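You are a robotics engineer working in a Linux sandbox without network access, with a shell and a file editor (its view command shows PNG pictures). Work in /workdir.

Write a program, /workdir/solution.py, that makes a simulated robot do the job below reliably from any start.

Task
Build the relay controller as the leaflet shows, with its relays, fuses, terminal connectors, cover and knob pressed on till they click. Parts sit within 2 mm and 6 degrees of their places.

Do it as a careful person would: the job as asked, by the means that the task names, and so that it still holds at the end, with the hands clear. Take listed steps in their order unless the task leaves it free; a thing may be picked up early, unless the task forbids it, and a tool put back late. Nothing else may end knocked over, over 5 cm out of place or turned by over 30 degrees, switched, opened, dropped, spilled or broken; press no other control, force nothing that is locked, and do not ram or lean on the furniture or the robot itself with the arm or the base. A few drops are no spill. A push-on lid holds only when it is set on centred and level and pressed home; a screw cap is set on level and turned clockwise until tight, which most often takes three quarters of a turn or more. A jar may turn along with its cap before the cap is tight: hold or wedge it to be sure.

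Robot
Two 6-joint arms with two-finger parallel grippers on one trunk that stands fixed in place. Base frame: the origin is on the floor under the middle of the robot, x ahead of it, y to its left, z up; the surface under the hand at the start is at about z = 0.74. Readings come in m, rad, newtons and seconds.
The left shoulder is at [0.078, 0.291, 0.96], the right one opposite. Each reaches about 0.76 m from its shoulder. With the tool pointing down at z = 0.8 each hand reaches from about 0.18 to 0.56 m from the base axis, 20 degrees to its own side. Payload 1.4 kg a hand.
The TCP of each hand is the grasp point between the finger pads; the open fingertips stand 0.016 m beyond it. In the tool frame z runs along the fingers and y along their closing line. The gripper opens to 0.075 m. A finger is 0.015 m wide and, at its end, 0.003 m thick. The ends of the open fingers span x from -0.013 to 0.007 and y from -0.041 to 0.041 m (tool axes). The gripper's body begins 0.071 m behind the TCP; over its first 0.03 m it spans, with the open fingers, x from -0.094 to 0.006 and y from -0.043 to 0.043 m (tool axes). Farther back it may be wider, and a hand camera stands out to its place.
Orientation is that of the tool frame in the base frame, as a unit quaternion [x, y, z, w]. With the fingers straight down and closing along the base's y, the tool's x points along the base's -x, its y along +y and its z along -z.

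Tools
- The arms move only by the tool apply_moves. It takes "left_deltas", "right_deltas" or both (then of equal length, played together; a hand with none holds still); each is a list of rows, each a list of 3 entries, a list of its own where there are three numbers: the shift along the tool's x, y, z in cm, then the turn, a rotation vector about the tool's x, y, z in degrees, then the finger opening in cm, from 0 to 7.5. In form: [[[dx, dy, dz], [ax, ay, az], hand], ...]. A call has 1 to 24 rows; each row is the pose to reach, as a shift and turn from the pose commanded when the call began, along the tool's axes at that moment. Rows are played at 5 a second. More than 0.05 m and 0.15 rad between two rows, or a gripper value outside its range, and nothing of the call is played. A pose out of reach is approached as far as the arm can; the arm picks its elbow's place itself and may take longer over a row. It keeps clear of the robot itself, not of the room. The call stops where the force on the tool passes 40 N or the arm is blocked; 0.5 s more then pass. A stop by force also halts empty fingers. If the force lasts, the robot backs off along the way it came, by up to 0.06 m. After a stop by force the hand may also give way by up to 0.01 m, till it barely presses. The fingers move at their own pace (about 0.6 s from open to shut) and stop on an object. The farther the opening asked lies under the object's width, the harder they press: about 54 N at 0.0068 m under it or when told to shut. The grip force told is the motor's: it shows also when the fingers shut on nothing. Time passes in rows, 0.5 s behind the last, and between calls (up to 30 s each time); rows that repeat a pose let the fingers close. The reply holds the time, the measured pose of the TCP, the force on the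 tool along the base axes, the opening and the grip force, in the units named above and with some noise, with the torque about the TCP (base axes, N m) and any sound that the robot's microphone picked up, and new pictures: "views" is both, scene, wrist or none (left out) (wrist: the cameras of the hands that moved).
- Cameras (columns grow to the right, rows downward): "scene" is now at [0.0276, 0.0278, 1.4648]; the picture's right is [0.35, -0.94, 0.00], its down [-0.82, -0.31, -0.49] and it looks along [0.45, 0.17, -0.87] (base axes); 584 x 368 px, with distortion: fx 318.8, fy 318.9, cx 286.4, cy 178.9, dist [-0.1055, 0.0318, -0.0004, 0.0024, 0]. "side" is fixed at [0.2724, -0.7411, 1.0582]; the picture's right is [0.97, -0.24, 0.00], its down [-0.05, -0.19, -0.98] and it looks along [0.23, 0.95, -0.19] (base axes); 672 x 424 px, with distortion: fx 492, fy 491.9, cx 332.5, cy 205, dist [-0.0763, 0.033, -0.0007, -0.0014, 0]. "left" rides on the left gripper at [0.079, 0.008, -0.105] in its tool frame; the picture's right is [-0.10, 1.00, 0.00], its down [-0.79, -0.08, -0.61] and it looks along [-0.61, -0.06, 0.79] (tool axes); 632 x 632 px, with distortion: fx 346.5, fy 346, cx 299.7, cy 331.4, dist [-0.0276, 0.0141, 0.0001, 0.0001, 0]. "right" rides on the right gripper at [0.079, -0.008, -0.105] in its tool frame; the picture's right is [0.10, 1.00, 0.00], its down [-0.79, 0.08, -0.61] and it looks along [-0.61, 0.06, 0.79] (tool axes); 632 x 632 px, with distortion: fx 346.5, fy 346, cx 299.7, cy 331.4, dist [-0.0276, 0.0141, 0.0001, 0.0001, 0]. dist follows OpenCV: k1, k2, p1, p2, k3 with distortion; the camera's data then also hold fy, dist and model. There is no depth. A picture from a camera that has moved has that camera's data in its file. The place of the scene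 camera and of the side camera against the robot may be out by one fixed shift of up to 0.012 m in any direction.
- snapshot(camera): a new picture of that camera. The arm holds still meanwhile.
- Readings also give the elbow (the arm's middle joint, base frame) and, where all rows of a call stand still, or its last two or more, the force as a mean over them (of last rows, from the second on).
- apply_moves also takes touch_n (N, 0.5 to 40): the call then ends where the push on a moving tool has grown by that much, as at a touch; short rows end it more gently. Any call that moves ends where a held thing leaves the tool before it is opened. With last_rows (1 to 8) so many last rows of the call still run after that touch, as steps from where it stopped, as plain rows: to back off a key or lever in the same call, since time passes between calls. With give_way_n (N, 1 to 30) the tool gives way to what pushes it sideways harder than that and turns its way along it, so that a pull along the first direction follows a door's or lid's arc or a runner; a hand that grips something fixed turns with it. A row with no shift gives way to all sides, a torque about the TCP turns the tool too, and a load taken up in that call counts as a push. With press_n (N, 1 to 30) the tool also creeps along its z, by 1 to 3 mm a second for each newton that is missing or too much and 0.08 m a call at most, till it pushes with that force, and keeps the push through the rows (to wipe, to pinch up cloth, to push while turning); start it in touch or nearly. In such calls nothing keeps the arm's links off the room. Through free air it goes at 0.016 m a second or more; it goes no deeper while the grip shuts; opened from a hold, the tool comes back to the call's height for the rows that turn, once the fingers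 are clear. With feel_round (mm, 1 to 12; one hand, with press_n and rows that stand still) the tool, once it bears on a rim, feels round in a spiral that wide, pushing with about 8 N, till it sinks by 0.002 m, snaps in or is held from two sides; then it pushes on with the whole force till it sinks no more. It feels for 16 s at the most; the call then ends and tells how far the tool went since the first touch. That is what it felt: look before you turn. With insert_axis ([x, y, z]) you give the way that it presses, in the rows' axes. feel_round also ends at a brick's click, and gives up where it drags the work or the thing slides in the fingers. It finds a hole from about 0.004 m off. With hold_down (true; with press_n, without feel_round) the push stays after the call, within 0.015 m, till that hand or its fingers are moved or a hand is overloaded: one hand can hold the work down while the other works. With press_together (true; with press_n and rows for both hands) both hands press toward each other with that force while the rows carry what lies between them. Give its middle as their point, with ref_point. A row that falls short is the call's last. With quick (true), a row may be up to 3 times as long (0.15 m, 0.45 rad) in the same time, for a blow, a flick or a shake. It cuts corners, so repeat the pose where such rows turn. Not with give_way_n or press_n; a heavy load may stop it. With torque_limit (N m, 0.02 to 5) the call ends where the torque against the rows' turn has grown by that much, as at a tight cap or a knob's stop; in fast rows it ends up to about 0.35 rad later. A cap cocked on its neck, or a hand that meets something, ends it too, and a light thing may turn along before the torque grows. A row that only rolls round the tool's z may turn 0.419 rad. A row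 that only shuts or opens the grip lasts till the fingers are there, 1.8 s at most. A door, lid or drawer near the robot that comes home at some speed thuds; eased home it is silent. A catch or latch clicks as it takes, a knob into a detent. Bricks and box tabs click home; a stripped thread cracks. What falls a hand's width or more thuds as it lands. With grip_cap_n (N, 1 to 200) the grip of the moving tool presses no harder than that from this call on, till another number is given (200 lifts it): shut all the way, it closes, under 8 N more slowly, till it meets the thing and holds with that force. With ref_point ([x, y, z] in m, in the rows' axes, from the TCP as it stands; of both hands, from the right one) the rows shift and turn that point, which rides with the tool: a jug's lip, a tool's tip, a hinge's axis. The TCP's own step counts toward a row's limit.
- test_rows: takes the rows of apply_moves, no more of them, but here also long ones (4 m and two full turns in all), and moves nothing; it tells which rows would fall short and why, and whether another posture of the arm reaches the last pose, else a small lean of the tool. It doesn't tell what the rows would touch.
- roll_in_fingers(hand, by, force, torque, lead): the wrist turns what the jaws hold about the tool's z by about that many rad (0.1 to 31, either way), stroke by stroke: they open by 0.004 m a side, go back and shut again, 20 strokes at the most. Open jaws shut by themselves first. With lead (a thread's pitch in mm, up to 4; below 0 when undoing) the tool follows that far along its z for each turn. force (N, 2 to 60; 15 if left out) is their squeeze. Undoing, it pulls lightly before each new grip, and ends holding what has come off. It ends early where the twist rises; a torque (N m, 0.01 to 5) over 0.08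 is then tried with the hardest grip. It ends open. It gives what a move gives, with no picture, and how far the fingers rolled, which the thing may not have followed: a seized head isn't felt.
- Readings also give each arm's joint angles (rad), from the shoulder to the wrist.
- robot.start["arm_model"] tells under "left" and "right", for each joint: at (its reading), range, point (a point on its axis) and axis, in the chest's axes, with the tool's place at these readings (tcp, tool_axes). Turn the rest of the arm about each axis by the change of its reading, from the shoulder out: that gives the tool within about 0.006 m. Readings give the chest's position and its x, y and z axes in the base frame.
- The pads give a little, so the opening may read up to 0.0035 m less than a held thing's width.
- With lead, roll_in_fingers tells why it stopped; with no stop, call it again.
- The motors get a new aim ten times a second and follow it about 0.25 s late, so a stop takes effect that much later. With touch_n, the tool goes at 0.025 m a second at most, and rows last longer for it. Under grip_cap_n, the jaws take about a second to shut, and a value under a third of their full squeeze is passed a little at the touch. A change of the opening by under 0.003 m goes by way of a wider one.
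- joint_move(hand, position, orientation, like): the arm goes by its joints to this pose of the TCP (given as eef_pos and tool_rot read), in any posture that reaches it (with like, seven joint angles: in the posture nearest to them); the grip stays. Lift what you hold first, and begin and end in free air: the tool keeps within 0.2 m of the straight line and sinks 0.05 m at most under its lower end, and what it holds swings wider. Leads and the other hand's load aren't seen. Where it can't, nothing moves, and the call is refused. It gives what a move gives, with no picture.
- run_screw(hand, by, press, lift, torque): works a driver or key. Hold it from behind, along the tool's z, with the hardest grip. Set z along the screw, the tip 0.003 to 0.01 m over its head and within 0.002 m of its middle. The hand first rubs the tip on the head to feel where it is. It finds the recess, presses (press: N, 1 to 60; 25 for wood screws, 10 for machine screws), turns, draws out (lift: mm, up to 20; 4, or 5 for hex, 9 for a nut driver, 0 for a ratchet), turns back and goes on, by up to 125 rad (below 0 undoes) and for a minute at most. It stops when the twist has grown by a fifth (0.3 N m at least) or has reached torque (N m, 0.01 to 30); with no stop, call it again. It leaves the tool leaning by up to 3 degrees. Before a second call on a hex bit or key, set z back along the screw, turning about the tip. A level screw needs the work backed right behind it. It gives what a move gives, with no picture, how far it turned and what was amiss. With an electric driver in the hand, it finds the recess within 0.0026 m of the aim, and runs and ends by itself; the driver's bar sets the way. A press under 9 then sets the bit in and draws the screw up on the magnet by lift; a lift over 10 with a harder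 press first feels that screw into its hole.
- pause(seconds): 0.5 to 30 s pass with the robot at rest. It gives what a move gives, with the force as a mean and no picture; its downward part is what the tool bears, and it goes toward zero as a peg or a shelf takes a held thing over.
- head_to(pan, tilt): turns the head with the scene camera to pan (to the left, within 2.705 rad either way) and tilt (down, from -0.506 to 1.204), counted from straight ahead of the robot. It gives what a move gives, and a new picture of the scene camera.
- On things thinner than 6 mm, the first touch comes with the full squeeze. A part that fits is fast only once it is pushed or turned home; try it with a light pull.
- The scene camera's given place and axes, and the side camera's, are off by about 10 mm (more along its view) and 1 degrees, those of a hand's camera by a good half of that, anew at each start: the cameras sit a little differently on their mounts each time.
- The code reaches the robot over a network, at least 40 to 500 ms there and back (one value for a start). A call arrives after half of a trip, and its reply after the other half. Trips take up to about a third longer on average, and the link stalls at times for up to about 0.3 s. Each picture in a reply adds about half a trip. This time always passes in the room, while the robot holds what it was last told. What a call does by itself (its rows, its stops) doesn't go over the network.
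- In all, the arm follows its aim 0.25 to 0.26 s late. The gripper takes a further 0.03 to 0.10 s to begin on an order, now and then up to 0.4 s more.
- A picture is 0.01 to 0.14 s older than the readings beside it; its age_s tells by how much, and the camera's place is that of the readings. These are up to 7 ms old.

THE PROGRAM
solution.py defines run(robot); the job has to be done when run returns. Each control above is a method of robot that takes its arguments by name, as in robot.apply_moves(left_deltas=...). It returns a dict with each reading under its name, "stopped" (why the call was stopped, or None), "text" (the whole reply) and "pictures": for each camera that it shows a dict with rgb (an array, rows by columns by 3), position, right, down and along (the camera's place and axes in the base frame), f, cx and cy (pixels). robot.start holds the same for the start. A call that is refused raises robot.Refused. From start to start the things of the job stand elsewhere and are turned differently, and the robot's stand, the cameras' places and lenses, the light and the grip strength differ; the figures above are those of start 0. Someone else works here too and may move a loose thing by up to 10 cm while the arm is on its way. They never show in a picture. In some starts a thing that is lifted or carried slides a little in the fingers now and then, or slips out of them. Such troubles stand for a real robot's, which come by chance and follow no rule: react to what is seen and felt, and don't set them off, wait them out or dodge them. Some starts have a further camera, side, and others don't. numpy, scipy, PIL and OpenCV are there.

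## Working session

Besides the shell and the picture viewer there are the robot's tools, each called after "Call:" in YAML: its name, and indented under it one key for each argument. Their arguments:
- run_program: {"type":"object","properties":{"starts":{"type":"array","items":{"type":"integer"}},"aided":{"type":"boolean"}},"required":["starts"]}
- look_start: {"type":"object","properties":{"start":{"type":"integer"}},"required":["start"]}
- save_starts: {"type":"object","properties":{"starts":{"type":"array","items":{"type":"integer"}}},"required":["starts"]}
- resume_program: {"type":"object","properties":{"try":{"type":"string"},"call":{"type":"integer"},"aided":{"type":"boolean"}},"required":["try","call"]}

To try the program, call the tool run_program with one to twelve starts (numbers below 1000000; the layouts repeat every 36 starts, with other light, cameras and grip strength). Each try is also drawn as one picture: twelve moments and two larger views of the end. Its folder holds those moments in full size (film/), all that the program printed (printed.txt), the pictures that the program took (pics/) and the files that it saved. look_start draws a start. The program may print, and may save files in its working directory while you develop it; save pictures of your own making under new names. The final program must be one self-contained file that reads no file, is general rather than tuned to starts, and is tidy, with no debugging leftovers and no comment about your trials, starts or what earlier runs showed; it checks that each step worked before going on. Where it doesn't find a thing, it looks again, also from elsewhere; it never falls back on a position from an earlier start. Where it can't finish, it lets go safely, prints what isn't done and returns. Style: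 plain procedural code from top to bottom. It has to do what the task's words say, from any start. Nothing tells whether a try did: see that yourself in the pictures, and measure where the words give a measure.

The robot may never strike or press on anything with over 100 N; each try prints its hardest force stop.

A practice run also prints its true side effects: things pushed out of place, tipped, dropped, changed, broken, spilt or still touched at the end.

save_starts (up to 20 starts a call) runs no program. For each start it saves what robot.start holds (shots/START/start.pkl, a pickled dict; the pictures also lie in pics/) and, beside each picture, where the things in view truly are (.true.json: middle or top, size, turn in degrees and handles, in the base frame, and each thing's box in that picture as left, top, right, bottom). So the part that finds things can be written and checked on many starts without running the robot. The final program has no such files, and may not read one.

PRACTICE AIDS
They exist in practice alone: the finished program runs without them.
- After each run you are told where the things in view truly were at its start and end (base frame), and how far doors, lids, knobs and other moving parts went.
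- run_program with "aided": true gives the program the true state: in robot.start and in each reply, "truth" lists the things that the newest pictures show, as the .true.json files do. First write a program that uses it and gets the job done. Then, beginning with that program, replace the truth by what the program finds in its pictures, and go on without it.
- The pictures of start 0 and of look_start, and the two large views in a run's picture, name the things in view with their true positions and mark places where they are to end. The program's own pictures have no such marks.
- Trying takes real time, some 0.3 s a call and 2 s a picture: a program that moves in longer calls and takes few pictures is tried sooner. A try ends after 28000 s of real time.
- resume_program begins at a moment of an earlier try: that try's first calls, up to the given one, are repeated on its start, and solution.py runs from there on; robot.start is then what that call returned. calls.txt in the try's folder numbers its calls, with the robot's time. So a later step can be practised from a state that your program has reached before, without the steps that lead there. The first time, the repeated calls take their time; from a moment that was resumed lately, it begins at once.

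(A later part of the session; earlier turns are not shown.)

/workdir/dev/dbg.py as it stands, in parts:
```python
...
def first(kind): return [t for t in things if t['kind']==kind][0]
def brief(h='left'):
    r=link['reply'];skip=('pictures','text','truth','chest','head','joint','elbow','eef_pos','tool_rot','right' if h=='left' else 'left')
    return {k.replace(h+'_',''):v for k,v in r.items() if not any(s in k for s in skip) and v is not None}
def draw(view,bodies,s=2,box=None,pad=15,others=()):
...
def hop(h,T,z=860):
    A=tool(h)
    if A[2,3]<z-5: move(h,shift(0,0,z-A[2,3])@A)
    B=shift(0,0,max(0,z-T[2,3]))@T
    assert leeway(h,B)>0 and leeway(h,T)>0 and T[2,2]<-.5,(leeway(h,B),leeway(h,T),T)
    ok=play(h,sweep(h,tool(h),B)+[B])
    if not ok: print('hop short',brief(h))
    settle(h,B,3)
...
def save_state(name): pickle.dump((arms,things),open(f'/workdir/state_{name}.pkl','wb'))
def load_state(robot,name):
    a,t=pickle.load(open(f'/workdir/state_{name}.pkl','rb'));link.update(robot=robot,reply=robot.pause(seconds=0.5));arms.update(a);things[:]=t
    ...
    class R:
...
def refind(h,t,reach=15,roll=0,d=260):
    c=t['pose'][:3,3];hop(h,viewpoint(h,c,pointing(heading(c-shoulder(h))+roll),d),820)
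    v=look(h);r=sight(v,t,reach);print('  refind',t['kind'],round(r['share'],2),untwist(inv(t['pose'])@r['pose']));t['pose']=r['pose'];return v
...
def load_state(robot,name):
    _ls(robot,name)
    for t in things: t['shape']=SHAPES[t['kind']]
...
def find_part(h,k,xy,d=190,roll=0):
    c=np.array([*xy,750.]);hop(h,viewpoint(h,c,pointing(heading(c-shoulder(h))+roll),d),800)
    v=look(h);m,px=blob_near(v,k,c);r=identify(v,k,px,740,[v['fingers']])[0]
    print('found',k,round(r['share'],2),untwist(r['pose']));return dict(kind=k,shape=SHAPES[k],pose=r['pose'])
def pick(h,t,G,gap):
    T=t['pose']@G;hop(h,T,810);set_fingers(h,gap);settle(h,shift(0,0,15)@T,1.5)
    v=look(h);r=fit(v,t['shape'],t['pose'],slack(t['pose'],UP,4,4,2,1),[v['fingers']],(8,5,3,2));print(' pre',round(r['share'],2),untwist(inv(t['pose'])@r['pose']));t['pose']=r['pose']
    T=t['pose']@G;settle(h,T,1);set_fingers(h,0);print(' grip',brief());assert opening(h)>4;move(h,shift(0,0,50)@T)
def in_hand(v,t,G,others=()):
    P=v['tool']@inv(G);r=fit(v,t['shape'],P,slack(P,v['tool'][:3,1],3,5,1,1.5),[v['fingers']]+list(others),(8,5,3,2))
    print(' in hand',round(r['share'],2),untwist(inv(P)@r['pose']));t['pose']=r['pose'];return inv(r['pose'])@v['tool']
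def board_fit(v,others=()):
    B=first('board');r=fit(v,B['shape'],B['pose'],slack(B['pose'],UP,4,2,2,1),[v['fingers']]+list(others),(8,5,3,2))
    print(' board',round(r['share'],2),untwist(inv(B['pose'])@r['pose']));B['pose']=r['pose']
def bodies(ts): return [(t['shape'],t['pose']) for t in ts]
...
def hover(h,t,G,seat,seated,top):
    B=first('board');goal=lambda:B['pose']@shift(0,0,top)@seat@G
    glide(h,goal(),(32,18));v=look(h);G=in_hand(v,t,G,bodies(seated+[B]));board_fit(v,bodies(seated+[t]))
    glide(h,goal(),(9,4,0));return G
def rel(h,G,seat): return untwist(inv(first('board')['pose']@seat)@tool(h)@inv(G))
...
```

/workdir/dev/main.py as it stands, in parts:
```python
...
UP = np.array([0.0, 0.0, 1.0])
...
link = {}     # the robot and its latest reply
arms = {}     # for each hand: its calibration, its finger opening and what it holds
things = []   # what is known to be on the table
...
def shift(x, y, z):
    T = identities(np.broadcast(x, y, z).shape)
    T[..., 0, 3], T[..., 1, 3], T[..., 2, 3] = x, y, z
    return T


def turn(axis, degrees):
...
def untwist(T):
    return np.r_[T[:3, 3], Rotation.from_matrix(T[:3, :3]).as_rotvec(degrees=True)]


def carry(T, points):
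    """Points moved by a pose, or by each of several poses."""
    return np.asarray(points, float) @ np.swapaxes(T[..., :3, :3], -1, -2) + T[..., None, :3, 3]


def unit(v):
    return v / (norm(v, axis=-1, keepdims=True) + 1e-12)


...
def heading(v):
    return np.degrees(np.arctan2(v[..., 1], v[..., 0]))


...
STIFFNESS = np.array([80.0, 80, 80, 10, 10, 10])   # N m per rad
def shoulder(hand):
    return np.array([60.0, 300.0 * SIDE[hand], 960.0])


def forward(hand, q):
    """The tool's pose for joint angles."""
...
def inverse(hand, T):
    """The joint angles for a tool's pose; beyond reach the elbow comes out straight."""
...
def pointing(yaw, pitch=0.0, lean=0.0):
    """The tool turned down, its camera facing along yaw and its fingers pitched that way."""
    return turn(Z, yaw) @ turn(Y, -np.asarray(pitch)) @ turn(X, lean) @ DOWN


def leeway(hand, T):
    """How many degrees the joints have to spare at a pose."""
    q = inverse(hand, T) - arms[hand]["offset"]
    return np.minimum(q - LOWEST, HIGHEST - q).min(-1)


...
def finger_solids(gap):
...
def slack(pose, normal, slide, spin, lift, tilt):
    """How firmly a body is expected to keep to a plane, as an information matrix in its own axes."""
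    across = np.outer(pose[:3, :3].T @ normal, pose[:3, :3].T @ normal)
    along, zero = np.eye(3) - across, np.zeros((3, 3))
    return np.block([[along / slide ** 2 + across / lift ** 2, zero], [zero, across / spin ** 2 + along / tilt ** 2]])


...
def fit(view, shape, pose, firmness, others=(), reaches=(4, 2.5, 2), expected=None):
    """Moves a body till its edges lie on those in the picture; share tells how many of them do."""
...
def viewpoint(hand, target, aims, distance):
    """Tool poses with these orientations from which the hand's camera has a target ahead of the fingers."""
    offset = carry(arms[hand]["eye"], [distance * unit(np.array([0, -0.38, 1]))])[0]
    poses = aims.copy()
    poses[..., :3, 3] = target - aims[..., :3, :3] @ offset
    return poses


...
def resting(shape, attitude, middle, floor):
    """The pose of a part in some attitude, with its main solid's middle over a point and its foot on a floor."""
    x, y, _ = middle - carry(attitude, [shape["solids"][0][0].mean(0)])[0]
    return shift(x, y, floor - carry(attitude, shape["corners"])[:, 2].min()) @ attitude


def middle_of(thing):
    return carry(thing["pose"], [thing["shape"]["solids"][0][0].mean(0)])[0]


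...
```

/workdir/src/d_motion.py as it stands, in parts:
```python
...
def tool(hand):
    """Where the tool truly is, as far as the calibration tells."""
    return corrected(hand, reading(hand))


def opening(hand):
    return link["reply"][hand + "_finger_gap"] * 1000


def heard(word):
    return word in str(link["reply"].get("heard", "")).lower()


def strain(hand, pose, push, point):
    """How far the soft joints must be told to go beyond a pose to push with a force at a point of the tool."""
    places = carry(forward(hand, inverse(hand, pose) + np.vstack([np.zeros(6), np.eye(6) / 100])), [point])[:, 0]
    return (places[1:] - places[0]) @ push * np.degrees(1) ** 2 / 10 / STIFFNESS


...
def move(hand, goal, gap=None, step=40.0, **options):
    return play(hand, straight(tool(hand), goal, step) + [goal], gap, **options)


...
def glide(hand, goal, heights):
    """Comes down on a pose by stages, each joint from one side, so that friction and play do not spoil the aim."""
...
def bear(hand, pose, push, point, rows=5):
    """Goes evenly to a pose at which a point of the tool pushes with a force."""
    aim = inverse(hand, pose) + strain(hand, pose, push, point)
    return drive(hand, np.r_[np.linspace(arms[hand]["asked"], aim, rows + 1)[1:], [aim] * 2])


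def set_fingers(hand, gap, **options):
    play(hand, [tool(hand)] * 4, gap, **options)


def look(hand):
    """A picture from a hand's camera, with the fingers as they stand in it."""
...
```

```bash
cd /workdir; cut -c1-220 $(ls -d runs/*/ | tail -1)printed.txt | head -20
```

```text
[ 0.7 -0.1  1.4 -1.4 -0.5 -0.1] [ 0.7 -0.2 -1.9 -0.5  0.9 -0.2]
(0, 0, -6) [ 0.3  0.2  2.1 -0.2  0.1  0.1] [ 0.8  0.  -1.6] [1.38, 0.78, 6.7] False
(0, 0, -2) [ 0.3  0.2  2.1 -0.2  0.3 -0. ] [ 0.  -0.3 -1. ] [-1.34, 0.76, 4.97] False
(0, 2.5, -2) [ 0.2  0.3  2.3  0.2  0.7 -0. ] [ 0.   2.5 -1.1] [2.97, 0.47, 4.46] False
(0, -2.5, -2) [  0.5 -16.   -0.9  -2.9   1.7   0.3] [ -0.8 -15.9  -0.5] [-2.79, 0.7, 2.64] False
(2.5, 0, -2) [  0.6 -12.8   3.   -1.4  -1.3  -0.1] [  2.6 -14.6  -1.1] [2.13, -1.09, 2.72] False
(-2.5, 0, -2) [-10.4  -6.9   3.    2.3   4.4   1.2] [-8.8 -8.6 -0.2] [-0.09, 0.47, 0.69] False
(0, 0, 1) [-4.9 -6.7  2.1 -0.3  1.   1.2] [-5.6 -8.8 -0.4] [0.6, -0.28, -0.32] False
(0, 0, 2.5) [-6.2 -7.   2.7  0.5  0.5  0.9] [-6.  -8.5 -0.2] [-1.46, -0.25, -1.6] False
(0, 0, 4) [-5.6 -7.1  4.1  1.   0.7  0.7] [-6.1 -8.7  1. ] [1.43, 0.06, -1.76] False
(0, 0, 0) [-4.5 -6.2  1.3 -1.9  0.9  1.8] [-4.2 -7.2 -0.7] [0.77, -0.2, 0.84] False
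(0, 0, -2) [-4.6 -6.1  1.4 -1.7  1.1  1.9] [-4.4 -7.2 -0.9] [1.5, 0.04, 2.79] False
(0, 0, -4) [-4.7 -6.1  1.5 -1.8  1.1  2. ] [-4.6 -6.6 -0.9] [-0.48, 0.06, 4.51] False
(0, 0, -6) [-4.6 -6.1  1.2 -1.8  1.1  1.9] [-4.2 -6.8 -1.3] [0.47, -0.21, 7.81] False
(0, 0, -8) [-4.7 -5.1  2.  -2.7  1.4  0.3] [-3.6 -6.9 -1.3] [0.98, -0.29, 9.11] False
(0, 0, -10) [-4.7 -5.   1.9 -2.   1.1  0.3] [-4.  -6.7 -1.6] [0.32, -0.64, 10.49] False
(0, 0, -12) [-4.6 -5.1  2.4 -2.   1.5  0.5] [-3.8 -6.6 -2.4] [1.32, -0.35, 11.59] False
```

```bash
cd /workdir
cat >> dev/dbg.py <<'E'
def see(h,t,G,seat,seated=()):
    B=first('board');v=look(h);Q=v['tool']@inv(G);o=[v['fingers']]+bodies(seated)
    r=fit(v,t['shape'],Q,slack(Q,v['tool'][:3,1],3,5,1,1.5),o+[(B['shape'],B['pose'])],(8,5,3,2))
    b=fit(v,B['shape'],B['pose'],slack(B['pose'],UP,4,2,2,1),o+[(t['shape'],r['pose'])],(8,5,3,2));return untwist(inv(b['pose']@seat)@r['pose'])
E
cat > solution.py <<'E'
import sys; sys.path.insert(0,'/workdir/dev')
from dbg import *
def run(robot):
    load_state(robot,'d');h='left';B=first('board');H=first('housing');t=things[-1];seated=[H,things[-2]];seat=shift(-24,0,1)
    G=shift(0,0,20+16)@pointing(0)
    if (inv(B['pose'])@tool(h)@inv(G))[0,0]<0: G=shift(0,0,20+16)@pointing(180)
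    v=look(h);G=in_hand(v,t,G,bodies(seated+[B]));board_fit(v,bodies(seated+[t]))
    move(h,shift(0,0,20)@tool(h));G=hover(h,t,G,shift(-1.5,0,0)@seat,seated,7.5);print(rel(h,G,seat))
    pt=inv(G)[:3,3];R=B['pose'][:3,:3];here=forward(h,arms[h]['asked'])
    at=lambda x,y,z:B['pose']@shift(x+1.5,y,z)@inv(B['pose'])@here
    bear(h,at(-1.5,0,-3),R@[0,0,-3],pt);print(rel(h,G,seat),brief()['mean force'],see(h,t,G,seat,seated))
    for i,x in enumerate(np.arange(-1.5,3.1,.35)):
        s=(-1)**i;bear(h,at(x,2*s,-3),R@[0,1.5*s,-3],pt,6);r=rel(h,G,seat);print(round(x,2),r,brief()['mean force'],see(h,t,G,seat,seated) if i%3==0 else '')
        if r[2]<3: break
    print(see(h,t,G,seat,seated))
    bear(h,at(x,0,-6),R@[0,0,-3],pt);print(rel(h,G,seat),see(h,t,G,seat,seated))
E
```

```text
(no output)
```

Call:
resume_program:
  try: "013_start24"
  call: 253

```text
start 24: the program ran to its end; ended at 418 s after 33 calls; force stops 0; side effects: unit relay is still touched; picture: runs/020_start24/film.png
truly, at the start (base frame, m): grey controller housing middle [0.318, 0.168, 0.751], turned 3.0 degrees; green controller board middle [0.322, 0.513, 0.768], turned -93.0 degrees; blue plug-in relay middle [0.36, 0.064, 0.756], turned -28.0 degrees; blue plug-in relay middle [0.418, 0.075, 0.756], turned -72.0 degrees; blue plug-in relay middle [0.251, -0.013, 0.756], turned 126.0 degrees; blue plug-in relay middle [0.609, -0.032, 0.756], turned 130.0 degrees; yellow blade fuse middle [0.541, -0.26, 0.744], turned 22.0 degrees; red blade fuse middle [0.48, 0.041, 0.744], turned -96.0 degrees; green terminal connector middle [0.5, 0.103, 0.752], turned -106.0 degrees; green terminal connector middle [0.22, -0.269, 0.752], turned -159.0 degrees; green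 terminal connector middle [0.409, -0.294, 0.752], turned 49.0 degrees; orange terminal connector middle [0.532, -0.098, 0.752], turned 151.0 degrees; grey terminal connector middle [0.335, -0.323, 0.752], turned -79.0 degrees; grey controller cover middle [0.546, 0.308, 0.758], turned 99.0 degrees; black knob middle [0.371, 0.004, 0.748], turned -88.0 degrees; white parts tray middle [0.38, -0.15, 0.746], turned -90.0 degrees
truly, at the end (base frame, m): grey controller housing middle [0.41, 0.24, 0.751], turned 89.0 degrees; green controller board middle [0.41, 0.24, 0.777], turned 89.0 degrees; blue plug-in relay middle [0.41, 0.237, 0.768], turned 89.0 degrees; blue plug-in relay middle [0.41, 0.216, 0.773], turned 88.0 degrees; blue plug-in relay middle [0.251, -0.013, 0.756], turned 126.0 degrees; blue plug-in relay middle [0.609, -0.032, 0.756], turned 130.0 degrees; yellow blade fuse middle [0.541, -0.26, 0.744], turned 22.0 degrees; red blade fuse middle [0.48, 0.041, 0.744], turned -96.0 degrees; green terminal connector middle [0.5, 0.103, 0.752], turned -106.0 degrees; green terminal connector middle [0.22, -0.269, 0.752], turned -159.0 degrees; green terminal connector middle [0.409, -0.294, 0.752], turned 49.0 degrees; orange terminal connector middle [0.532, -0.098, 0.752], turned 151.0 degrees; grey terminal connector middle [0.335, -0.323, 0.752], turned -79.0 degrees; grey controller cover middle [0.546, 0.308, 0.758], turned 99.0 degrees; black knob middle [0.371, 0.004, 0.748], turned -88.0 degrees; leaflet middle [0.747, 0.107, 0.873], turned -89.0 degrees
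 in hand 0.93 [-0.9  0.1  0.9 -0.  -0.7 -0.1]
 board 0.71 [-0.6  0.7 -0.3 -0.1  0.1 -0. ]
 in hand 0.87 [ 0.1 -0.  -0.1  0.1 -0.   0. ]
 board 0.72 [ 0.3 -0.5  0.2  0.  -0.1  0. ]
[-1.8 -0.3  8.  -0.  -0.3  0. ]
[-1.2  0.7  4.6  0.2 -0.3 -0.2] [-1.03, -0.06, 3.65] [-1.5  0.7  5.2  0.1 -0.2 -0.4]
-1.5 [-1.5  3.5  4.   0.3 -0.2 -0.3] [0.73, 0.56, 3.59] [-1.6  0.8  5.2 -0.3 -0.  -0.3]
-1.15 [-1.1 -5.5  4.6 -0.7 -0.1 -0.1] [-3.1, 0.39, 2.69] 
-0.8 [-0.9 -0.6  4.3 -0.3  0.1 -0.1] [2.79, -0.17, 3.91] 
-0.45 [-0.5 -5.2  5.  -0.4  0.1  0.1] [-2.73, 0.44, 1.62] [-0.8 -4.1  8.6  1.2  3.8  1.8]
-0.1 [-1.2  1.9  4.5  0.2  0.1 -0.1] [2.55, -0.16, 4.0] 
0.25 [-0.4 -5.5  4.6 -0.7  0.2 -0.1] [-1.86, 0.51, 2.98] 
0.6 [-0.6 -2.1  4.3 -0.6  0.2 -0.1] [2.98, 0.11, 3.04] [-0.8  0.2  5.1 -1.   0.3 -1.3]
0.95 [ 0.  -6.3  4.4 -0.8  0.1 -0.1] [-2.9, 0.06, 2.37] 
1.3 [-0.3  0.9  4.2 -0.2  0.3 -0.1] [3.0, 0.03, 3.63] 
1.65 [ 0.3 -3.1  4.5 -0.5  0.3 -0.1] [-3.57, 0.22, 3.67] [-0.6  0.3  5.1 -0.3  0.3 -0.9]
2.0 [ 0.2  0.5  4.2 -0.1  0.2 -0.1] [2.47, -0.36, 3.92] 
2.35 [ 0.9 -2.6  4.2 -0.1  0.3 -0.1] [-2.94, 0.06, 2.35] 
2.7 [ 1.3  0.8  3.8 -0.1  0.4 -0.1] [2.73, -0.16, 3.42] [-0.2  0.3  4.4 -0.4  0.5 -0.6]
3.05 [ 1.1 -3.1  4.  -0.2  0.5 -0.1] [-1.95, -0.05, 3.45] 
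[-0.1  0.3  4.5  0.1  0.5 -0.7]
[ 1.2 -2.   3.4 -0.5  0.5 -0.1] [-0.1  0.3  4.4 -0.5  0.6 -0.8]
```

```bash
cd /workdir; tail -2 runs/020_start24/calls.txt; cat > solution.py <<'E'
import sys; sys.path.insert(0,'/workdir/dev')
from dbg import *
def run(robot):
    load_state(robot,'d');h='left';B=first('board');H=first('housing');t=things[-1];seated=[H,things[-2]];seat=shift(-24,0,1)
    G=shift(0,0,20+16)@pointing(0)
    if (inv(B['pose'])@tool(h)@inv(G))[0,0]<0: G=shift(0,0,20+16)@pointing(180)
    v=look(h);G=in_hand(v,t,G,bodies(seated+[B]));board_fit(v,bodies(seated+[t]))
    pt=inv(G)[:3,3];R=B['pose'][:3,:3];P=tool(h);arms[h]['asked']=inverse(h,P)+strain(h,P,-np.array(brief()['mean force']),pt)
    for F in(5,7,9,11,13,15,17,20):
        bear(h,P,R@[0,0,-F],pt,3);print(F,rel(h,G,seat),brief()['mean force'],heard('snap'),see(h,t,G,seat,seated))
        if heard('snap'): break
E
```

```text
285 417.6 s apply_moves
286 417.8 s snapshot
```

Call:
resume_program:
  try: "020_start24"
  call: 286

```text
start 24: the program ran to its end; ended at 439 s after 18 calls; force stops 0; side effects: unit relay is still touched; unit relay is still touched; picture: runs/021_start24/film.png
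truly, at the start (base frame, m): grey controller housing middle [0.318, 0.168, 0.751], turned 3.0 degrees; green controller board middle [0.322, 0.513, 0.768], turned -93.0 degrees; blue plug-in relay middle [0.36, 0.064, 0.756], turned -28.0 degrees; blue plug-in relay middle [0.418, 0.075, 0.756], turned -72.0 degrees; blue plug-in relay middle [0.251, -0.013, 0.756], turned 126.0 degrees; blue plug-in relay middle [0.609, -0.032, 0.756], turned 130.0 degrees; yellow blade fuse middle [0.541, -0.26, 0.744], turned 22.0 degrees; red blade fuse middle [0.48, 0.041, 0.744], turned -96.0 degrees; green terminal connector middle [0.5, 0.103, 0.752], turned -106.0 degrees; green terminal connector middle [0.22, -0.269, 0.752], turned -159.0 degrees; green terminal connector middle [0.409, -0.294, 0.752], turned 49.0 degrees; orange terminal connector middle [0.532, -0.098, 0.752], turned 151.0 degrees; grey terminal connector middle [0.335, -0.323, 0.752], turned -79.0 degrees; grey controller cover middle [0.546, 0.308, 0.758], turned 99.0 degrees; black knob middle [0.371, 0.004, 0.748], turned -88.0 degrees; white parts tray middle [0.38, -0.15, 0.746], turned -90.0 degrees
truly, at the end (base frame, m): grey controller housing middle [0.408, 0.241, 0.751], turned 88.0 degrees; green controller board middle [0.409, 0.241, 0.777], turned 88.0 degrees; blue plug-in relay middle [0.408, 0.238, 0.768], turned 88.0 degrees; blue plug-in relay middle [0.408, 0.217, 0.771], turned 88.0 degrees; blue plug-in relay middle [0.251, -0.013, 0.756], turned 126.0 degrees; blue plug-in relay middle [0.609, -0.032, 0.756], turned 130.0 degrees; yellow blade fuse middle [0.541, -0.26, 0.744], turned 22.0 degrees; red blade fuse middle [0.48, 0.041, 0.744], turned -96.0 degrees; green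 terminal connector middle [0.5, 0.103, 0.752], turned -106.0 degrees; green terminal connector middle [0.22, -0.269, 0.752], turned -159.0 degrees; green terminal connector middle [0.409, -0.294, 0.752], turned 49.0 degrees; orange terminal connector middle [0.532, -0.098, 0.752], turned 151.0 degrees; grey terminal connector middle [0.335, -0.323, 0.752], turned -79.0 degrees; grey controller cover middle [0.546, 0.308, 0.758], turned 99.0 degrees; black knob middle [0.371, 0.004, 0.748], turned -88.0 degrees; leaflet middle [0.747, 0.107, 0.873], turned -89.0 degrees
 in hand 0.95 [-0.9  0.2  0.9  0.2 -0.9 -0.2]
 board 0.74 [ 0.8  0.4 -1.  -0.1 -0.2 -0.3]
5 [ 0.5 -0.6  4.5  0.2  0.4 -0.1] [-2.25, -0.42, 4.97] False [-0.3  0.3  4.6  0.1  0.4 -0.1]
7 [ 1.1 -0.4  4.3  0.2  0.4  0.1] [-0.64, 0.32, 6.46] False [-0.2  0.3  4.6  0.2  0.5 -0. ]
9 [ 1.1 -0.3  3.9  0.2  0.3  0.1] [-0.46, 0.41, 7.8] False [-0.1  0.3  4.3  0.1  0.5  0. ]
11 [ 1.3 -0.2  2.4  0.1  0.2  0.1] [-1.44, -0.01, 8.81] False [0.2 0.3 3.  0.  0.4 0.1]
13 [ 1.7 -0.2  2.2  0.2  0.3  0.1] [0.1, -0.38, 10.62] False [0.2 0.3 2.9 0.1 0.4 0.1]
15 [ 1.3 -0.   2.   0.1  0.1 -0.1] [-0.49, 0.09, 12.85] False [ 0.2  0.3  2.9 -0.1  0.4  0.1]
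17 [1.8 0.  1.4 0.1 0.  0.1] [-0.04, -0.06, 14.83] False [ 0.4  0.2  2.4 -0.3  0.1 -0. ]
20 [ 1.9  0.2  0.8  0.3 -0.1 -0.1] [-0.4, 0.06, 16.53] False [ 0.4  0.2  2.  -0.   0.1 -0. ]
```

```bash
cd /workdir; tail -1 runs/021_start24/calls.txt; cat > solution.py <<'E'
import sys; sys.path.insert(0,'/workdir/dev')
from dbg import *
def run(robot):
    load_state(robot,'d');h='left';B=first('board');H=first('housing');t=things[-1];seated=[H,things[-2]];seat=shift(-24,0,1)
    G=shift(0,0,20+16)@pointing(0)
    if (inv(B['pose'])@tool(h)@inv(G))[0,0]<0: G=shift(0,0,20+16)@pointing(180)
    v=look(h);G=in_hand(v,t,G,bodies(seated+[B]));board_fit(v,bodies(seated+[t]))
    pt=inv(G)[:3,3];R=B['pose'][:3,:3];P=tool(h);arms[h]['asked']=inverse(h,P)+strain(h,P,-np.array(brief()['mean force']),pt)
    bear(h,P,R@[0,0,0.],pt);bear(h,shift(0,0,9)@P,R@[0,0,1.],pt);r=see(h,t,G,seat,seated);print('lift',rel(h,G,seat),brief()['mean force'],r)
    if r[2]<6: return
    for off in((1.5,0),(-1,0),(.3,1.5),(.3,-1),(2.5,.3),(-2,.3),(1.3,1.3),(.3,2.3)):
        at=lambda z:B['pose']@shift(*off,z)@seat@G
        move(h,at(14));move(h,at(9),step=2);move(h,at(6.5),step=1);P=forward(h,arms[h]['asked'])
        bear(h,shift(0,0,-2)@P,R@[0,0,-2],pt,3);a=see(h,t,G,seat,seated)
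        bear(h,shift(0,0,-3)@P,R@[0,0,-12],pt,4);b=see(h,t,G,seat,seated);print(off,a[:3],b[:3],a[3:],brief()['mean force'],heard('snap'))
        if heard('snap'): break
        bear(h,shift(0,0,6)@P,R@[0,0,0],pt,4)
E
```

```text
304 438.8 s snapshot
```

Call:
resume_program:
  try: "021_start24"
  call: 304

```text
start 24: the program ran to its end; ended at 446 s after 5 calls; force stops 0; side effects: unit relay is still touched; picture: runs/022_start24/film.png
truly, at the start (base frame, m): grey controller housing middle [0.318, 0.168, 0.751], turned 3.0 degrees; green controller board middle [0.322, 0.513, 0.768], turned -93.0 degrees; blue plug-in relay middle [0.36, 0.064, 0.756], turned -28.0 degrees; blue plug-in relay middle [0.418, 0.075, 0.756], turned -72.0 degrees; blue plug-in relay middle [0.251, -0.013, 0.756], turned 126.0 degrees; blue plug-in relay middle [0.609, -0.032, 0.756], turned 130.0 degrees; yellow blade fuse middle [0.541, -0.26, 0.744], turned 22.0 degrees; red blade fuse middle [0.48, 0.041, 0.744], turned -96.0 degrees; green terminal connector middle [0.5, 0.103, 0.752], turned -106.0 degrees; green terminal connector middle [0.22, -0.269, 0.752], turned -159.0 degrees; green terminal connector middle [0.409, -0.294, 0.752], turned 49.0 degrees; orange terminal connector middle [0.532, -0.098, 0.752], turned 151.0 degrees; grey terminal connector middle [0.335, -0.323, 0.752], turned -79.0 degrees; grey controller cover middle [0.546, 0.308, 0.758], turned 99.0 degrees; black knob middle [0.371, 0.004, 0.748], turned -88.0 degrees; white parts tray middle [0.38, -0.15, 0.746], turned -90.0 degrees
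truly, at the end (base frame, m): grey controller housing middle [0.408, 0.241, 0.751], turned 88.0 degrees; green controller board middle [0.408, 0.242, 0.778], turned 88.0 degrees; blue plug-in relay middle [0.408, 0.238, 0.769], turned 88.0 degrees; blue plug-in relay middle [0.407, 0.217, 0.772], turned 88.0 degrees; blue plug-in relay middle [0.251, -0.013, 0.756], turned 126.0 degrees; blue plug-in relay middle [0.609, -0.032, 0.756], turned 130.0 degrees; yellow blade fuse middle [0.541, -0.26, 0.744], turned 22.0 degrees; red blade fuse middle [0.48, 0.041, 0.744], turned -96.0 degrees; green terminal connector middle [0.5, 0.103, 0.752], turned -106.0 degrees; green terminal connector middle [0.22, -0.269, 0.752], turned -159.0 degrees; green terminal connector middle [0.409, -0.294, 0.752], turned 49.0 degrees; orange terminal connector middle [0.532, -0.098, 0.752], turned 151.0 degrees; grey terminal connector middle [0.335, -0.323, 0.752], turned -79.0 degrees; grey controller cover middle [0.546, 0.308, 0.758], turned 99.0 degrees; black knob middle [0.371, 0.004, 0.748], turned -88.0 degrees; leaflet middle [0.747, 0.107, 0.873], turned -89.0 degrees
 in hand 0.84 [-1.1  0.2  0.8  0.3 -0.4  0.2]
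 board 0.73 [ 2.3  0.9 -2.3  0.3 -0.3 -0.2]
lift [-1.1  0.3  6.3  0.4  1.   0.3] [1.38, -0.13, -2.37] [ 0.2  0.2  2.3  0.2 -0.4  0.1]
```

```bash
cd /workdir
cat > solution.py <<'E'
import sys; sys.path.insert(0,'/workdir/dev')
from dbg import *
def run(robot):
    load_state(robot,'d');h='left';B=first('board');H=first('housing');t=things[-1];seated=[H,things[-2]];seat=shift(-24,0,1)
    G=shift(0,0,20+16)@pointing(0)
    if (inv(B['pose'])@tool(h)@inv(G))[0,0]<0: G=shift(0,0,20+16)@pointing(180)
    v=look(h);G=in_hand(v,t,G,bodies(seated+[B]));board_fit(v,bodies(seated+[t]))
    pt=inv(G)[:3,3];R=B['pose'][:3,:3]
    at=lambda z:B['pose']@shift(2.2,2.5,z)@seat@G
    move(h,at(9),step=2);move(h,at(6.5),step=1);P=shift(0,0,-3)@forward(h,arms[h]['asked'])
    bear(h,P,R@[0,0,-3],pt,3);e=see(h,t,G,seat,seated);print(e,rel(h,G,seat)[:3],brief()['mean force'])
    for k in range(8):
        d=-np.r_[e[:2]-(.35,.25),0]
        if e[2]<4.7: break
        P=shift(*(R@d))@P;bear(h,P,R@(unit(d)*1.2+[0,0,-3]),pt,5);e=see(h,t,G,seat,seated);print(k,e,rel(h,G,seat)[:3],brief()['mean force'])
    for F in(10,16,22,28):
        bear(h,P,R@[0,0,-F],pt,3);print(F,see(h,t,G,seat,seated),rel(h,G,seat)[:3],brief()['mean force'],heard('snap'))
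        if heard('snap'): break
E
```

```text
(no output)
```

Call:
resume_program:
  try: "013_start24"
  call: 253

```text
start 24: the program ran to its end; ended at 384 s after 18 calls; force stops 0; side effects: unit relay is still touched; unit relay is still touched; picture: runs/023_start24/film.png
truly, at the start (base frame, m): grey controller housing middle [0.318, 0.168, 0.751], turned 3.0 degrees; green controller board middle [0.322, 0.513, 0.768], turned -93.0 degrees; blue plug-in relay middle [0.36, 0.064, 0.756], turned -28.0 degrees; blue plug-in relay middle [0.418, 0.075, 0.756], turned -72.0 degrees; blue plug-in relay middle [0.251, -0.013, 0.756], turned 126.0 degrees; blue plug-in relay middle [0.609, -0.032, 0.756], turned 130.0 degrees; yellow blade fuse middle [0.541, -0.26, 0.744], turned 22.0 degrees; red blade fuse middle [0.48, 0.041, 0.744], turned -96.0 degrees; green terminal connector middle [0.5, 0.103, 0.752], turned -106.0 degrees; green terminal connector middle [0.22, -0.269, 0.752], turned -159.0 degrees; green terminal connector middle [0.409, -0.294, 0.752], turned 49.0 degrees; orange terminal connector middle [0.532, -0.098, 0.752], turned 151.0 degrees; grey terminal connector middle [0.335, -0.323, 0.752], turned -79.0 degrees; grey controller cover middle [0.546, 0.308, 0.758], turned 99.0 degrees; black knob middle [0.371, 0.004, 0.748], turned -88.0 degrees; white parts tray middle [0.38, -0.15, 0.746], turned -90.0 degrees
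truly, at the end (base frame, m): grey controller housing middle [0.411, 0.24, 0.751], turned 89.0 degrees; green controller board middle [0.411, 0.24, 0.777], turned 89.0 degrees; blue plug-in relay middle [0.411, 0.236, 0.768], turned 89.0 degrees; blue plug-in relay middle [0.41, 0.216, 0.77], turned 88.0 degrees; blue plug-in relay middle [0.251, -0.013, 0.756], turned 126.0 degrees; blue plug-in relay middle [0.609, -0.032, 0.756], turned 130.0 degrees; yellow blade fuse middle [0.541, -0.26, 0.744], turned 22.0 degrees; red blade fuse middle [0.48, 0.041, 0.744], turned -96.0 degrees; green terminal connector middle [0.5, 0.103, 0.752], turned -106.0 degrees; green terminal connector middle [0.22, -0.269, 0.752], turned -159.0 degrees; green terminal connector middle [0.409, -0.294, 0.752], turned 49.0 degrees; orange terminal connector middle [0.532, -0.098, 0.752], turned 151.0 degrees; grey terminal connector middle [0.335, -0.323, 0.752], turned -79.0 degrees; grey controller cover middle [0.546, 0.308, 0.758], turned 99.0 degrees; black knob middle [0.371, 0.004, 0.748], turned -88.0 degrees; leaflet middle [0.747, 0.107, 0.873], turned -89.0 degrees
 in hand 0.93 [-0.9  0.1  0.9 -0.  -0.7 -0.1]
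 board 0.71 [-0.6  0.7 -0.3 -0.1  0.1 -0. ]
[ 1.2  4.4  5.2 -0.2  0.2 -0.2] [2.5 4.  5. ] [1.38, -0.14, 5.96]
0 [ 0.8  0.3  4.9 -0.5  0.3 -0.4] [ 1.4 -3.6  4.8] [-1.07, -0.18, 2.7]
1 [ 0.8  0.2  4.7 -0.6  0.3 -0.5] [-0.5 -2.9  4.5] [0.34, 1.01, 2.57]
10 [ 0.7  0.3  3.5 -0.5  0.4 -0.4] [ 1.5 -2.6  2.1] [-0.6, -0.09, 8.57] False
16 [ 0.7  0.3  3.1 -0.5  0.2 -0.5] [ 2.4 -2.1  1.1] [-0.51, -0.17, 14.48] False
22 [ 0.7  0.2  2.9 -0.5  0.2 -0.5] [ 2.6 -1.8 -0.1] [0.58, -0.64, 18.92] False
28 [ 0.1  0.4  2.3 -0.2  0.5 -0.5] [ 3.7  0.8 -2.5] [-0.69, -0.82, 24.91] False
```

```bash
cd /workdir
cat >> dev/dbg.py <<'E'
def insert(h,t,G,seat,top,seated,forces=(10,16,22,28),off=(0,0)):
    B=first('board');hop(h,B['pose']@seat@G,B['pose'][2,3]+(seat@G)[2,3]+top+(60 if t['kind']=='cover' else 45))
    goal=lambda:B['pose']@shift(*off,top+1.5)@seat@G
    glide(h,goal(),(22,));v=look(h);G=in_hand(v,t,G,bodies(seated+[B]));board_fit(v,bodies(seated+[t]))
    cv2.imwrite(f"hover_{t['kind'][:5].strip()}.png",draw(v,bodies([t,B]),2,box=(130,60,480,460),others=[v['fingers']]+bodies(seated)))
    glide(h,goal(),(9,3,0));pt=inv(G)[:3,3];R=B['pose'][:3,:3];P=shift(0,0,-3.5)@forward(h,arms[h]['asked']);S=shift(*seat[:3,3]);turned=inv(S)@seat
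    def show(tag):
        e=see(h,t,G,seat,seated);e[:3]=turned[:3,:3]@e[:3];print(' ',tag,e,rel(h,G,seat)[:3],brief()['mean force'],brief()['torque'],link['reply'].get('heard'),link['reply']['stopped']);return e
    bear(h,P,R@[0,0,-3],pt,3);e=show('land')
    for k in range(3):
        d=-np.r_[e[:2],0]
        if norm(d)<.7: break
        P=shift(*(R@d))@P;bear(h,P,R@(unit(d)*1.2+[0,0,-3]),pt,5);e=show('slide')
    for F in forces:
        P=shift(0,0,-1)@P;ok=bear(h,P,R@[0,0,-F],pt,4);sn=heard('snap') or heard('click');show(F)
        if sn or not ok: break
    bear(h,tool(h),R@[0,0,-1.],pt,5);print('  unloaded',rel(h,G,seat),brief()['mean force'])
    set_fingers(h,opening(h)+11);move(h,shift(0,0,30)@tool(h));v=look(h);t['pose']=B['pose']@seat;board_fit(v,bodies(seated+[t]))
    P=B['pose']@seat;r=fit(v,t['shape'],P,slack(P,UP,2,3,4,3),[v['fingers']]+bodies(seated+[B]),(8,5,3,2));print('seated',round(r['share'],2),untwist(inv(P)@r['pose']),link['reply']['clock'])
    t['pose']=P;seated.append(t);things.append(t)
def put(h,t,G,P):
    hop(h,P@G,830);glide(h,P@G,(20,6,1));print(' put',brief()['force']);set_fingers(h,opening(h)+12);move(h,shift(0,0,40)@tool(h));t['pose']=P
E
cat > solution.py <<'E'
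import sys; sys.path.insert(0,'/workdir/dev')
from dbg import *
def run(robot):
    load_state(robot,'c');h='left';B=first('board');H=first('housing');seated=[H]
    t=find_part(h,'green connector',(497,120));seat=shift(0,-41,.7)
    G=max([shift(0,0,13+16)@pointing(f) for f in(0,180)],key=lambda G:min(leeway(h,t['pose']@G),leeway(h,B['pose']@seat@G)))
    pick(h,t,G,28);insert(h,t,G,seat,7,seated,off=(1,1))
    t=find_part(h,'red fuse',(478,58))
    if t['pose'][2,0]>0: t['pose']=t['pose']@turn(Z,180)      # fuse +x down
    stage=resting(t['shape'],turn(Z,-90)@turn(Y,90),np.array([330,120,0]),740)
    Gs=[shift(0,0,18)@turn(Y,-90)@shift(0,0,-2.5+16)@pointing(f) for f in(0,180)]
    for sy in (-90,90):
        st=resting(t['shape'],turn(Z,sy)@turn(Y,90),np.array([270,150,0]),740);print(sy,[(leeway(h,t['pose']@G),leeway(h,st@G)) for G in Gs],st[:3,2])
    Gt=shift(0,0,20)@turn(Y,-43)@shift(0,0,13)@pointing(0)
    best=max([(resting(t['shape'],turn(Z,sy)@turn(Y,90),np.array([270,130,0]),740),G) for sy in(0,30,60,90,120) for G in Gs],key=lambda a:min(leeway(h,t['pose']@a[1]),leeway(h,a[0]@a[1]),leeway(h,a[0]@Gt)))
    print(untwist(best[0]),(best[0]@Gt).round(2),leeway(h,best[0]@Gt),(B['pose']@shift(37,0,1)@turn(Z,180)@Gt).round(2))
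    save_state('f')
E
```

```text
(no output)
```

Call:
resume_program:
  try: "011_start24"
  call: 176

```text
start 24: the program crashed; ended at 262 s after 1 calls; force stops 0; side effects: none; picture: runs/024_start24/film.png
truly, at the start (base frame, m): grey controller housing middle [0.318, 0.168, 0.751], turned 3.0 degrees; green controller board middle [0.322, 0.513, 0.768], turned -93.0 degrees; blue plug-in relay middle [0.36, 0.064, 0.756], turned -28.0 degrees; blue plug-in relay middle [0.418, 0.075, 0.756], turned -72.0 degrees; blue plug-in relay middle [0.251, -0.013, 0.756], turned 126.0 degrees; blue plug-in relay middle [0.609, -0.032, 0.756], turned 130.0 degrees; yellow blade fuse middle [0.541, -0.26, 0.744], turned 22.0 degrees; red blade fuse middle [0.48, 0.041, 0.744], turned -96.0 degrees; green terminal connector middle [0.5, 0.103, 0.752], turned -106.0 degrees; green terminal connector middle [0.22, -0.269, 0.752], turned -159.0 degrees; green terminal connector middle [0.409, -0.294, 0.752], turned 49.0 degrees; orange terminal connector middle [0.532, -0.098, 0.752], turned 151.0 degrees; grey terminal connector middle [0.335, -0.323, 0.752], turned -79.0 degrees; grey controller cover middle [0.546, 0.308, 0.758], turned 99.0 degrees; black knob middle [0.371, 0.004, 0.748], turned -88.0 degrees; white parts tray middle [0.38, -0.15, 0.746], turned -90.0 degrees
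truly, at the end (base frame, m): grey controller housing middle [0.409, 0.241, 0.751], turned 89.0 degrees; green controller board middle [0.408, 0.241, 0.777], turned 89.0 degrees; blue plug-in relay middle [0.36, 0.064, 0.756], turned -28.0 degrees; blue plug-in relay middle [0.418, 0.075, 0.756], turned -72.0 degrees; blue plug-in relay middle [0.251, -0.013, 0.756], turned 126.0 degrees; blue plug-in relay middle [0.609, -0.032, 0.756], turned 130.0 degrees; yellow blade fuse middle [0.541, -0.26, 0.744], turned 22.0 degrees; red blade fuse middle [0.48, 0.041, 0.744], turned -96.0 degrees; green terminal connector middle [0.5, 0.103, 0.752], turned -106.0 degrees; green terminal connector middle [0.22, -0.269, 0.752], turned -159.0 degrees; green terminal connector middle [0.409, -0.294, 0.752], turned 49.0 degrees; orange terminal connector middle [0.532, -0.098, 0.752], turned 151.0 degrees; grey terminal connector middle [0.335, -0.323, 0.752], turned -79.0 degrees; grey controller cover middle [0.546, 0.308, 0.758], turned 99.0 degrees; black knob middle [0.371, 0.004, 0.748], turned -88.0 degrees; leaflet middle [0.747, 0.107, 0.873], turned -89.0 degrees
Traceback (most recent call last):
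  File "solution.py", line 5, in run
    t=find_part(h,'green connector',(497,120));seat=shift(0,-41,.7)
  File "/workdir/dev/dbg.py", line 101, in find_part
    c=np.array([*xy,750.]);hop(h,viewpoint(h,c,pointing(heading(c-shoulder(h))+roll),d),800)
                           ~~~^^^^^^^^^^^^^^^^^^^^^^^^^^^^^^^^^^^^^^^^^^^^^^^^^^^^^^^^^^^^^^
  File "/workdir/dev/dbg.py", line 38, in hop
    assert leeway(h,B)>0 and leeway(h,T)>0 and T[2,2]<-.5,(leeway(h,B),leeway(h,T),T)
           ^^^^^^^^^^^^^^^^^^^^^^^^^^^^^^^^^^^^^^^^^^^^^^
AssertionError: (np.float64(-10.081915322205296), np.float64(-10.081915322205296), array([[ -0.9,   0.4,   0. , 507.2],
       [  0.4,   0.9,   0. , 109.2],
       [  0. ,   0. ,  -1. , 835.2],
       [  0. ,   0. ,   0. ,   1. ]]))
```

```bash
cd /workdir; python3 - <<'E'
s=open('dev/dbg.py').read()
s=s.replace("c=np.array([*xy,750.]);hop(h,viewpoint(h,c,pointing(heading(c-shoulder(h))+roll),d),800)","c=np.array([*xy,750.]);hop(h,next(T for T in[viewpoint(h,c,pointing(heading(c-shoulder(h))+roll,p),d) for p in(0,10,20,30,40)] if leeway(h,T)>3),800)")
s=s.replace("c=t['pose'][:3,3];hop(h,viewpoint(h,c,pointing(heading(c-shoulder(h))+roll),d),820)","c=t['pose'][:3,3];hop(h,next(T for T in[viewpoint(h,c,pointing(heading(c-shoulder(h))+roll,p),d) for p in(0,10,20,30,40)] if leeway(h,T)>3),820)")
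open('dev/dbg.py','w').write(s)
E
cat > solution.py <<'E'
import sys; sys.path.insert(0,'/workdir/dev')
from dbg import *
def run(robot):
    load_state(robot,'c');h='left';B=first('board');H=first('housing');seated=[H]
    t=find_part(h,'green connector',(497,120));seat=shift(0,-41,.7)
    G=max([shift(0,0,13+16)@pointing(f) for f in(0,180)],key=lambda G:min(leeway(h,t['pose']@G),leeway(h,B['pose']@seat@G)))
    pick(h,t,G,28);insert(h,t,G,seat,7,seated,off=(1,1))
    t=find_part(h,'red fuse',(478,58))
    if t['pose'][2,0]<0: t['pose']=t['pose']@turn(Z,180)
    t['pose']=resting(t['shape'],turn(Z,heading(-t['pose'][:2,2]))@turn(Y,-90),middle_of(t),740)
    Gs=[shift(-2.5,0,18)@turn(Y,90)@shift(0,0,16)@pointing(f) for f in(0,180)]
    Gt=pointing(0,-43)@shift(0,0,-16);c=carry(Gt,np.vstack([s[0] for s in finger_solids(29)[:1]]));Gt=shift(-3.3-c[:,0].min(),0,15-c[:,2].min())@Gt
    st,G=max([(resting(t['shape'],turn(Z,sy)@turn(Y,-90),np.array([285,100,0]),740),G) for sy in range(-130,-60,10) for G in Gs],key=lambda a:min(leeway(h,t['pose']@a[1]),leeway(h,a[0]@a[1]),leeway(h,a[0]@Gt)))
    print(untwist(st),(st@Gt).round(2),leeway(h,st@Gt),leeway(h,t['pose']@G),leeway(h,st@G),leeway(h,B['pose']@shift(37,0,1)@Gt))
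    T=t['pose']@G;hop(h,T,810);set_fingers(h,40);glide(h,T,(20,6,0));set_fingers(h,0);print(brief());assert opening(h)>20;move(h,shift(0,0,50)@T)
    put(h,t,G,st);t=find_part(h,'red fuse',(285,100))
    if t['pose'][2,0]<0: t['pose']=t['pose']@turn(Z,180)
    t['pose']=resting(t['shape'],turn(Z,heading(-t['pose'][:2,2]))@turn(Y,-90),middle_of(t),740)
    things.append(t);save_state('f');pickle.dump(Gt,open('/workdir/Gt.pkl','wb'))
E
```

```text
(no output)
```

Call:
resume_program:
  try: "011_start24"
  call: 176

```text
start 24: the program ran to its end; ended at 358 s after 55 calls; force stops 0; side effects: none; picture: runs/025_start24/film.png
truly, at the start (base frame, m): grey controller housing middle [0.318, 0.168, 0.751], turned 3.0 degrees; green controller board middle [0.322, 0.513, 0.768], turned -93.0 degrees; blue plug-in relay middle [0.36, 0.064, 0.756], turned -28.0 degrees; blue plug-in relay middle [0.418, 0.075, 0.756], turned -72.0 degrees; blue plug-in relay middle [0.251, -0.013, 0.756], turned 126.0 degrees; blue plug-in relay middle [0.609, -0.032, 0.756], turned 130.0 degrees; yellow blade fuse middle [0.541, -0.26, 0.744], turned 22.0 degrees; red blade fuse middle [0.48, 0.041, 0.744], turned -96.0 degrees; green terminal connector middle [0.5, 0.103, 0.752], turned -106.0 degrees; green terminal connector middle [0.22, -0.269, 0.752], turned -159.0 degrees; green terminal connector middle [0.409, -0.294, 0.752], turned 49.0 degrees; orange terminal connector middle [0.532, -0.098, 0.752], turned 151.0 degrees; grey terminal connector middle [0.335, -0.323, 0.752], turned -79.0 degrees; grey controller cover middle [0.546, 0.308, 0.758], turned 99.0 degrees; black knob middle [0.371, 0.004, 0.748], turned -88.0 degrees; white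 parts tray middle [0.38, -0.15, 0.746], turned -90.0 degrees
truly, at the end (base frame, m): grey controller housing middle [0.408, 0.241, 0.751], turned 89.0 degrees; green controller board middle [0.408, 0.241, 0.777], turned 89.0 degrees; blue plug-in relay middle [0.36, 0.064, 0.756], turned -28.0 degrees; blue plug-in relay middle [0.418, 0.075, 0.756], turned -72.0 degrees; blue plug-in relay middle [0.251, -0.013, 0.756], turned 126.0 degrees; blue plug-in relay middle [0.609, -0.032, 0.756], turned 130.0 degrees; yellow blade fuse middle [0.541, -0.26, 0.744], turned 22.0 degrees; red blade fuse middle [0.283, 0.085, 0.744], turned 129.0 degrees; green terminal connector middle [0.449, 0.24, 0.764], turned 89.0 degrees; green terminal connector middle [0.22, -0.269, 0.752], turned -159.0 degrees; green terminal connector middle [0.409, -0.294, 0.752], turned 49.0 degrees; orange terminal connector middle [0.532, -0.098, 0.752], turned 151.0 degrees; grey terminal connector middle [0.335, -0.323, 0.752], turned -79.0 degrees; grey controller cover middle [0.546, 0.308, 0.758], turned 99.0 degrees; black knob middle [0.371, 0.004, 0.748], turned -88.0 degrees; white parts tray middle [0.38, -0.15, 0.746], turned -90.0 degrees
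found green connector 0.81 [ 503.4  112.9  736.6   -0.4    0.2 -105.6]
 pre 0.61 [ 2.2 -2.  -1.   0.2  0.  -0.5]
 grip {'clock': 280.5, 'force': [-1.1, 1.1, -1.1], 'mean force': [-1.59, 0.82, 0.08], 'torque': [0.01, -0.02, -0.04], 'finger_gap': 0.013, 'grasp_force': 53.2}
 in hand 0.45 [-0.1 -0.2  1.4 -0.1 -1.1 -0.6]
 board 0.78 [-1.4  1.8  0.6 -0.1  0.1 -0.8]
  land [0.9 0.2 1.6 0.1 0.5 0.4] [3.  0.3 1. ] [-0.36, -0.27, 1.21] [0.01, -0.01, 0.0] None None
  slide [-0.7  0.   0.6 -0.5  1.9  0.4] [ 0.2  0.8 -0.9] [0.75, 0.62, 1.73] [0.05, -0.03, -0.02] None None
  10 [ 1.8 -0.3 -2.3  0.1 -0.6  0.8] [ 3.   1.4 -2.9] [0.84, -0.22, 9.84] [0.24, 0.01, 0.05] snap None
  unloaded [ 3.1  0.5 -2.   0.2  0.1  0.1] [0.01, -0.92, 2.46]
 board 0.75 [1.2 1.3 0.5 0.2 0.1 0.2]
seated 0.57 [ 0.3  0.6 -0.6  1.3 -0.3  1.2] 312.3
found red fuse 0.86 [484.6  64.  742.1  72.9  65.1 -73.6]
[275.8  84.  744.  -90.7 -52.4 -90.7] [[  0.3   0.9  -0.4 289.9]
 [  0.6  -0.5  -0.6 108.5]
 [ -0.7   0.   -0.7 755. ]
 [  0.    0.    0.    1. ]] 18.53340228655783 22.974004849237392 22.631524932692216 37.70028403526748
{'clock': 334.1, 'force': [1.3, -2.0, 1.2], 'mean force': [1.85, -1.65, 1.01], 'torque': [0.04, 0.03, -0.01], 'finger_gap': 0.0279, 'grasp_force': 53.0}
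 put [0.3, 0.2, -0.4]
found red fuse 0.92 [274.9  78.1 742.9 -46.1  82.7  43.4]
```

```bash
cd /workdir; r=$(ls -d runs/*/ | tail -1); cut -c1-220 ${r}printed.txt | head -8; tail -1 ${r}calls.txt
```

```text
found green connector 0.81 [ 503.4  112.9  736.6   -0.4    0.2 -105.6]
 pre 0.61 [ 2.2 -2.  -1.   0.2  0.  -0.5]
 grip {'clock': 280.5, 'force': [-1.1, 1.1, -1.1], 'mean force': [-1.59, 0.82, 0.08], 'torque': [0.01, -0.02, -0.04], 'finger_gap': 0.013, 'grasp_force': 53.2}
 in hand 0.45 [-0.1 -0.2  1.4 -0.1 -1.1 -0.6]
 board 0.78 [-1.4  1.8  0.6 -0.1  0.1 -0.8]
  land [0.9 0.2 1.6 0.1 0.5 0.4] [3.  0.3 1. ] [-0.36, -0.27, 1.21] [0.01, -0.01, 0.0] None None
  slide [-0.7  0.   0.6 -0.5  1.9  0.4] [ 0.2  0.8 -0.9] [0.75, 0.62, 1.73] [0.05, -0.03, -0.02] None None
  10 [ 1.8 -0.3 -2.3  0.1 -0.6  0.8] [ 3.   1.4 -2.9] [0.84, -0.22, 9.84] [0.24, 0.01, 0.05] snap None
231 358.2 s snapshot
```

```bash
cd /workdir; cat > solution.py <<'E'
import sys; sys.path.insert(0,'/workdir/dev')
from dbg import *
def run(robot):
    load_state(robot,'f');h='left';B=first('board');H=first('housing');t=things.pop();seated=[H,things[-1]];Gt=pickle.load(open('/workdir/Gt.pkl','rb'))
    T=t['pose']@Gt;hop(h,T,830);set_fingers(h,42);glide(h,T,(25,12));look(h);glide(h,T,(5,0));print(untwist(inv(T)@tool(h)),brief());set_fingers(h,0);print(brief());assert opening(h)>20
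    glide(h,T,(12,));move(h,shift(0,0,60)@T)
    insert(h,t,Gt,shift(37,0,1),8,seated,forces=(8,12,16,21))
    save_state('g')
E
```

```text
(no output)
```

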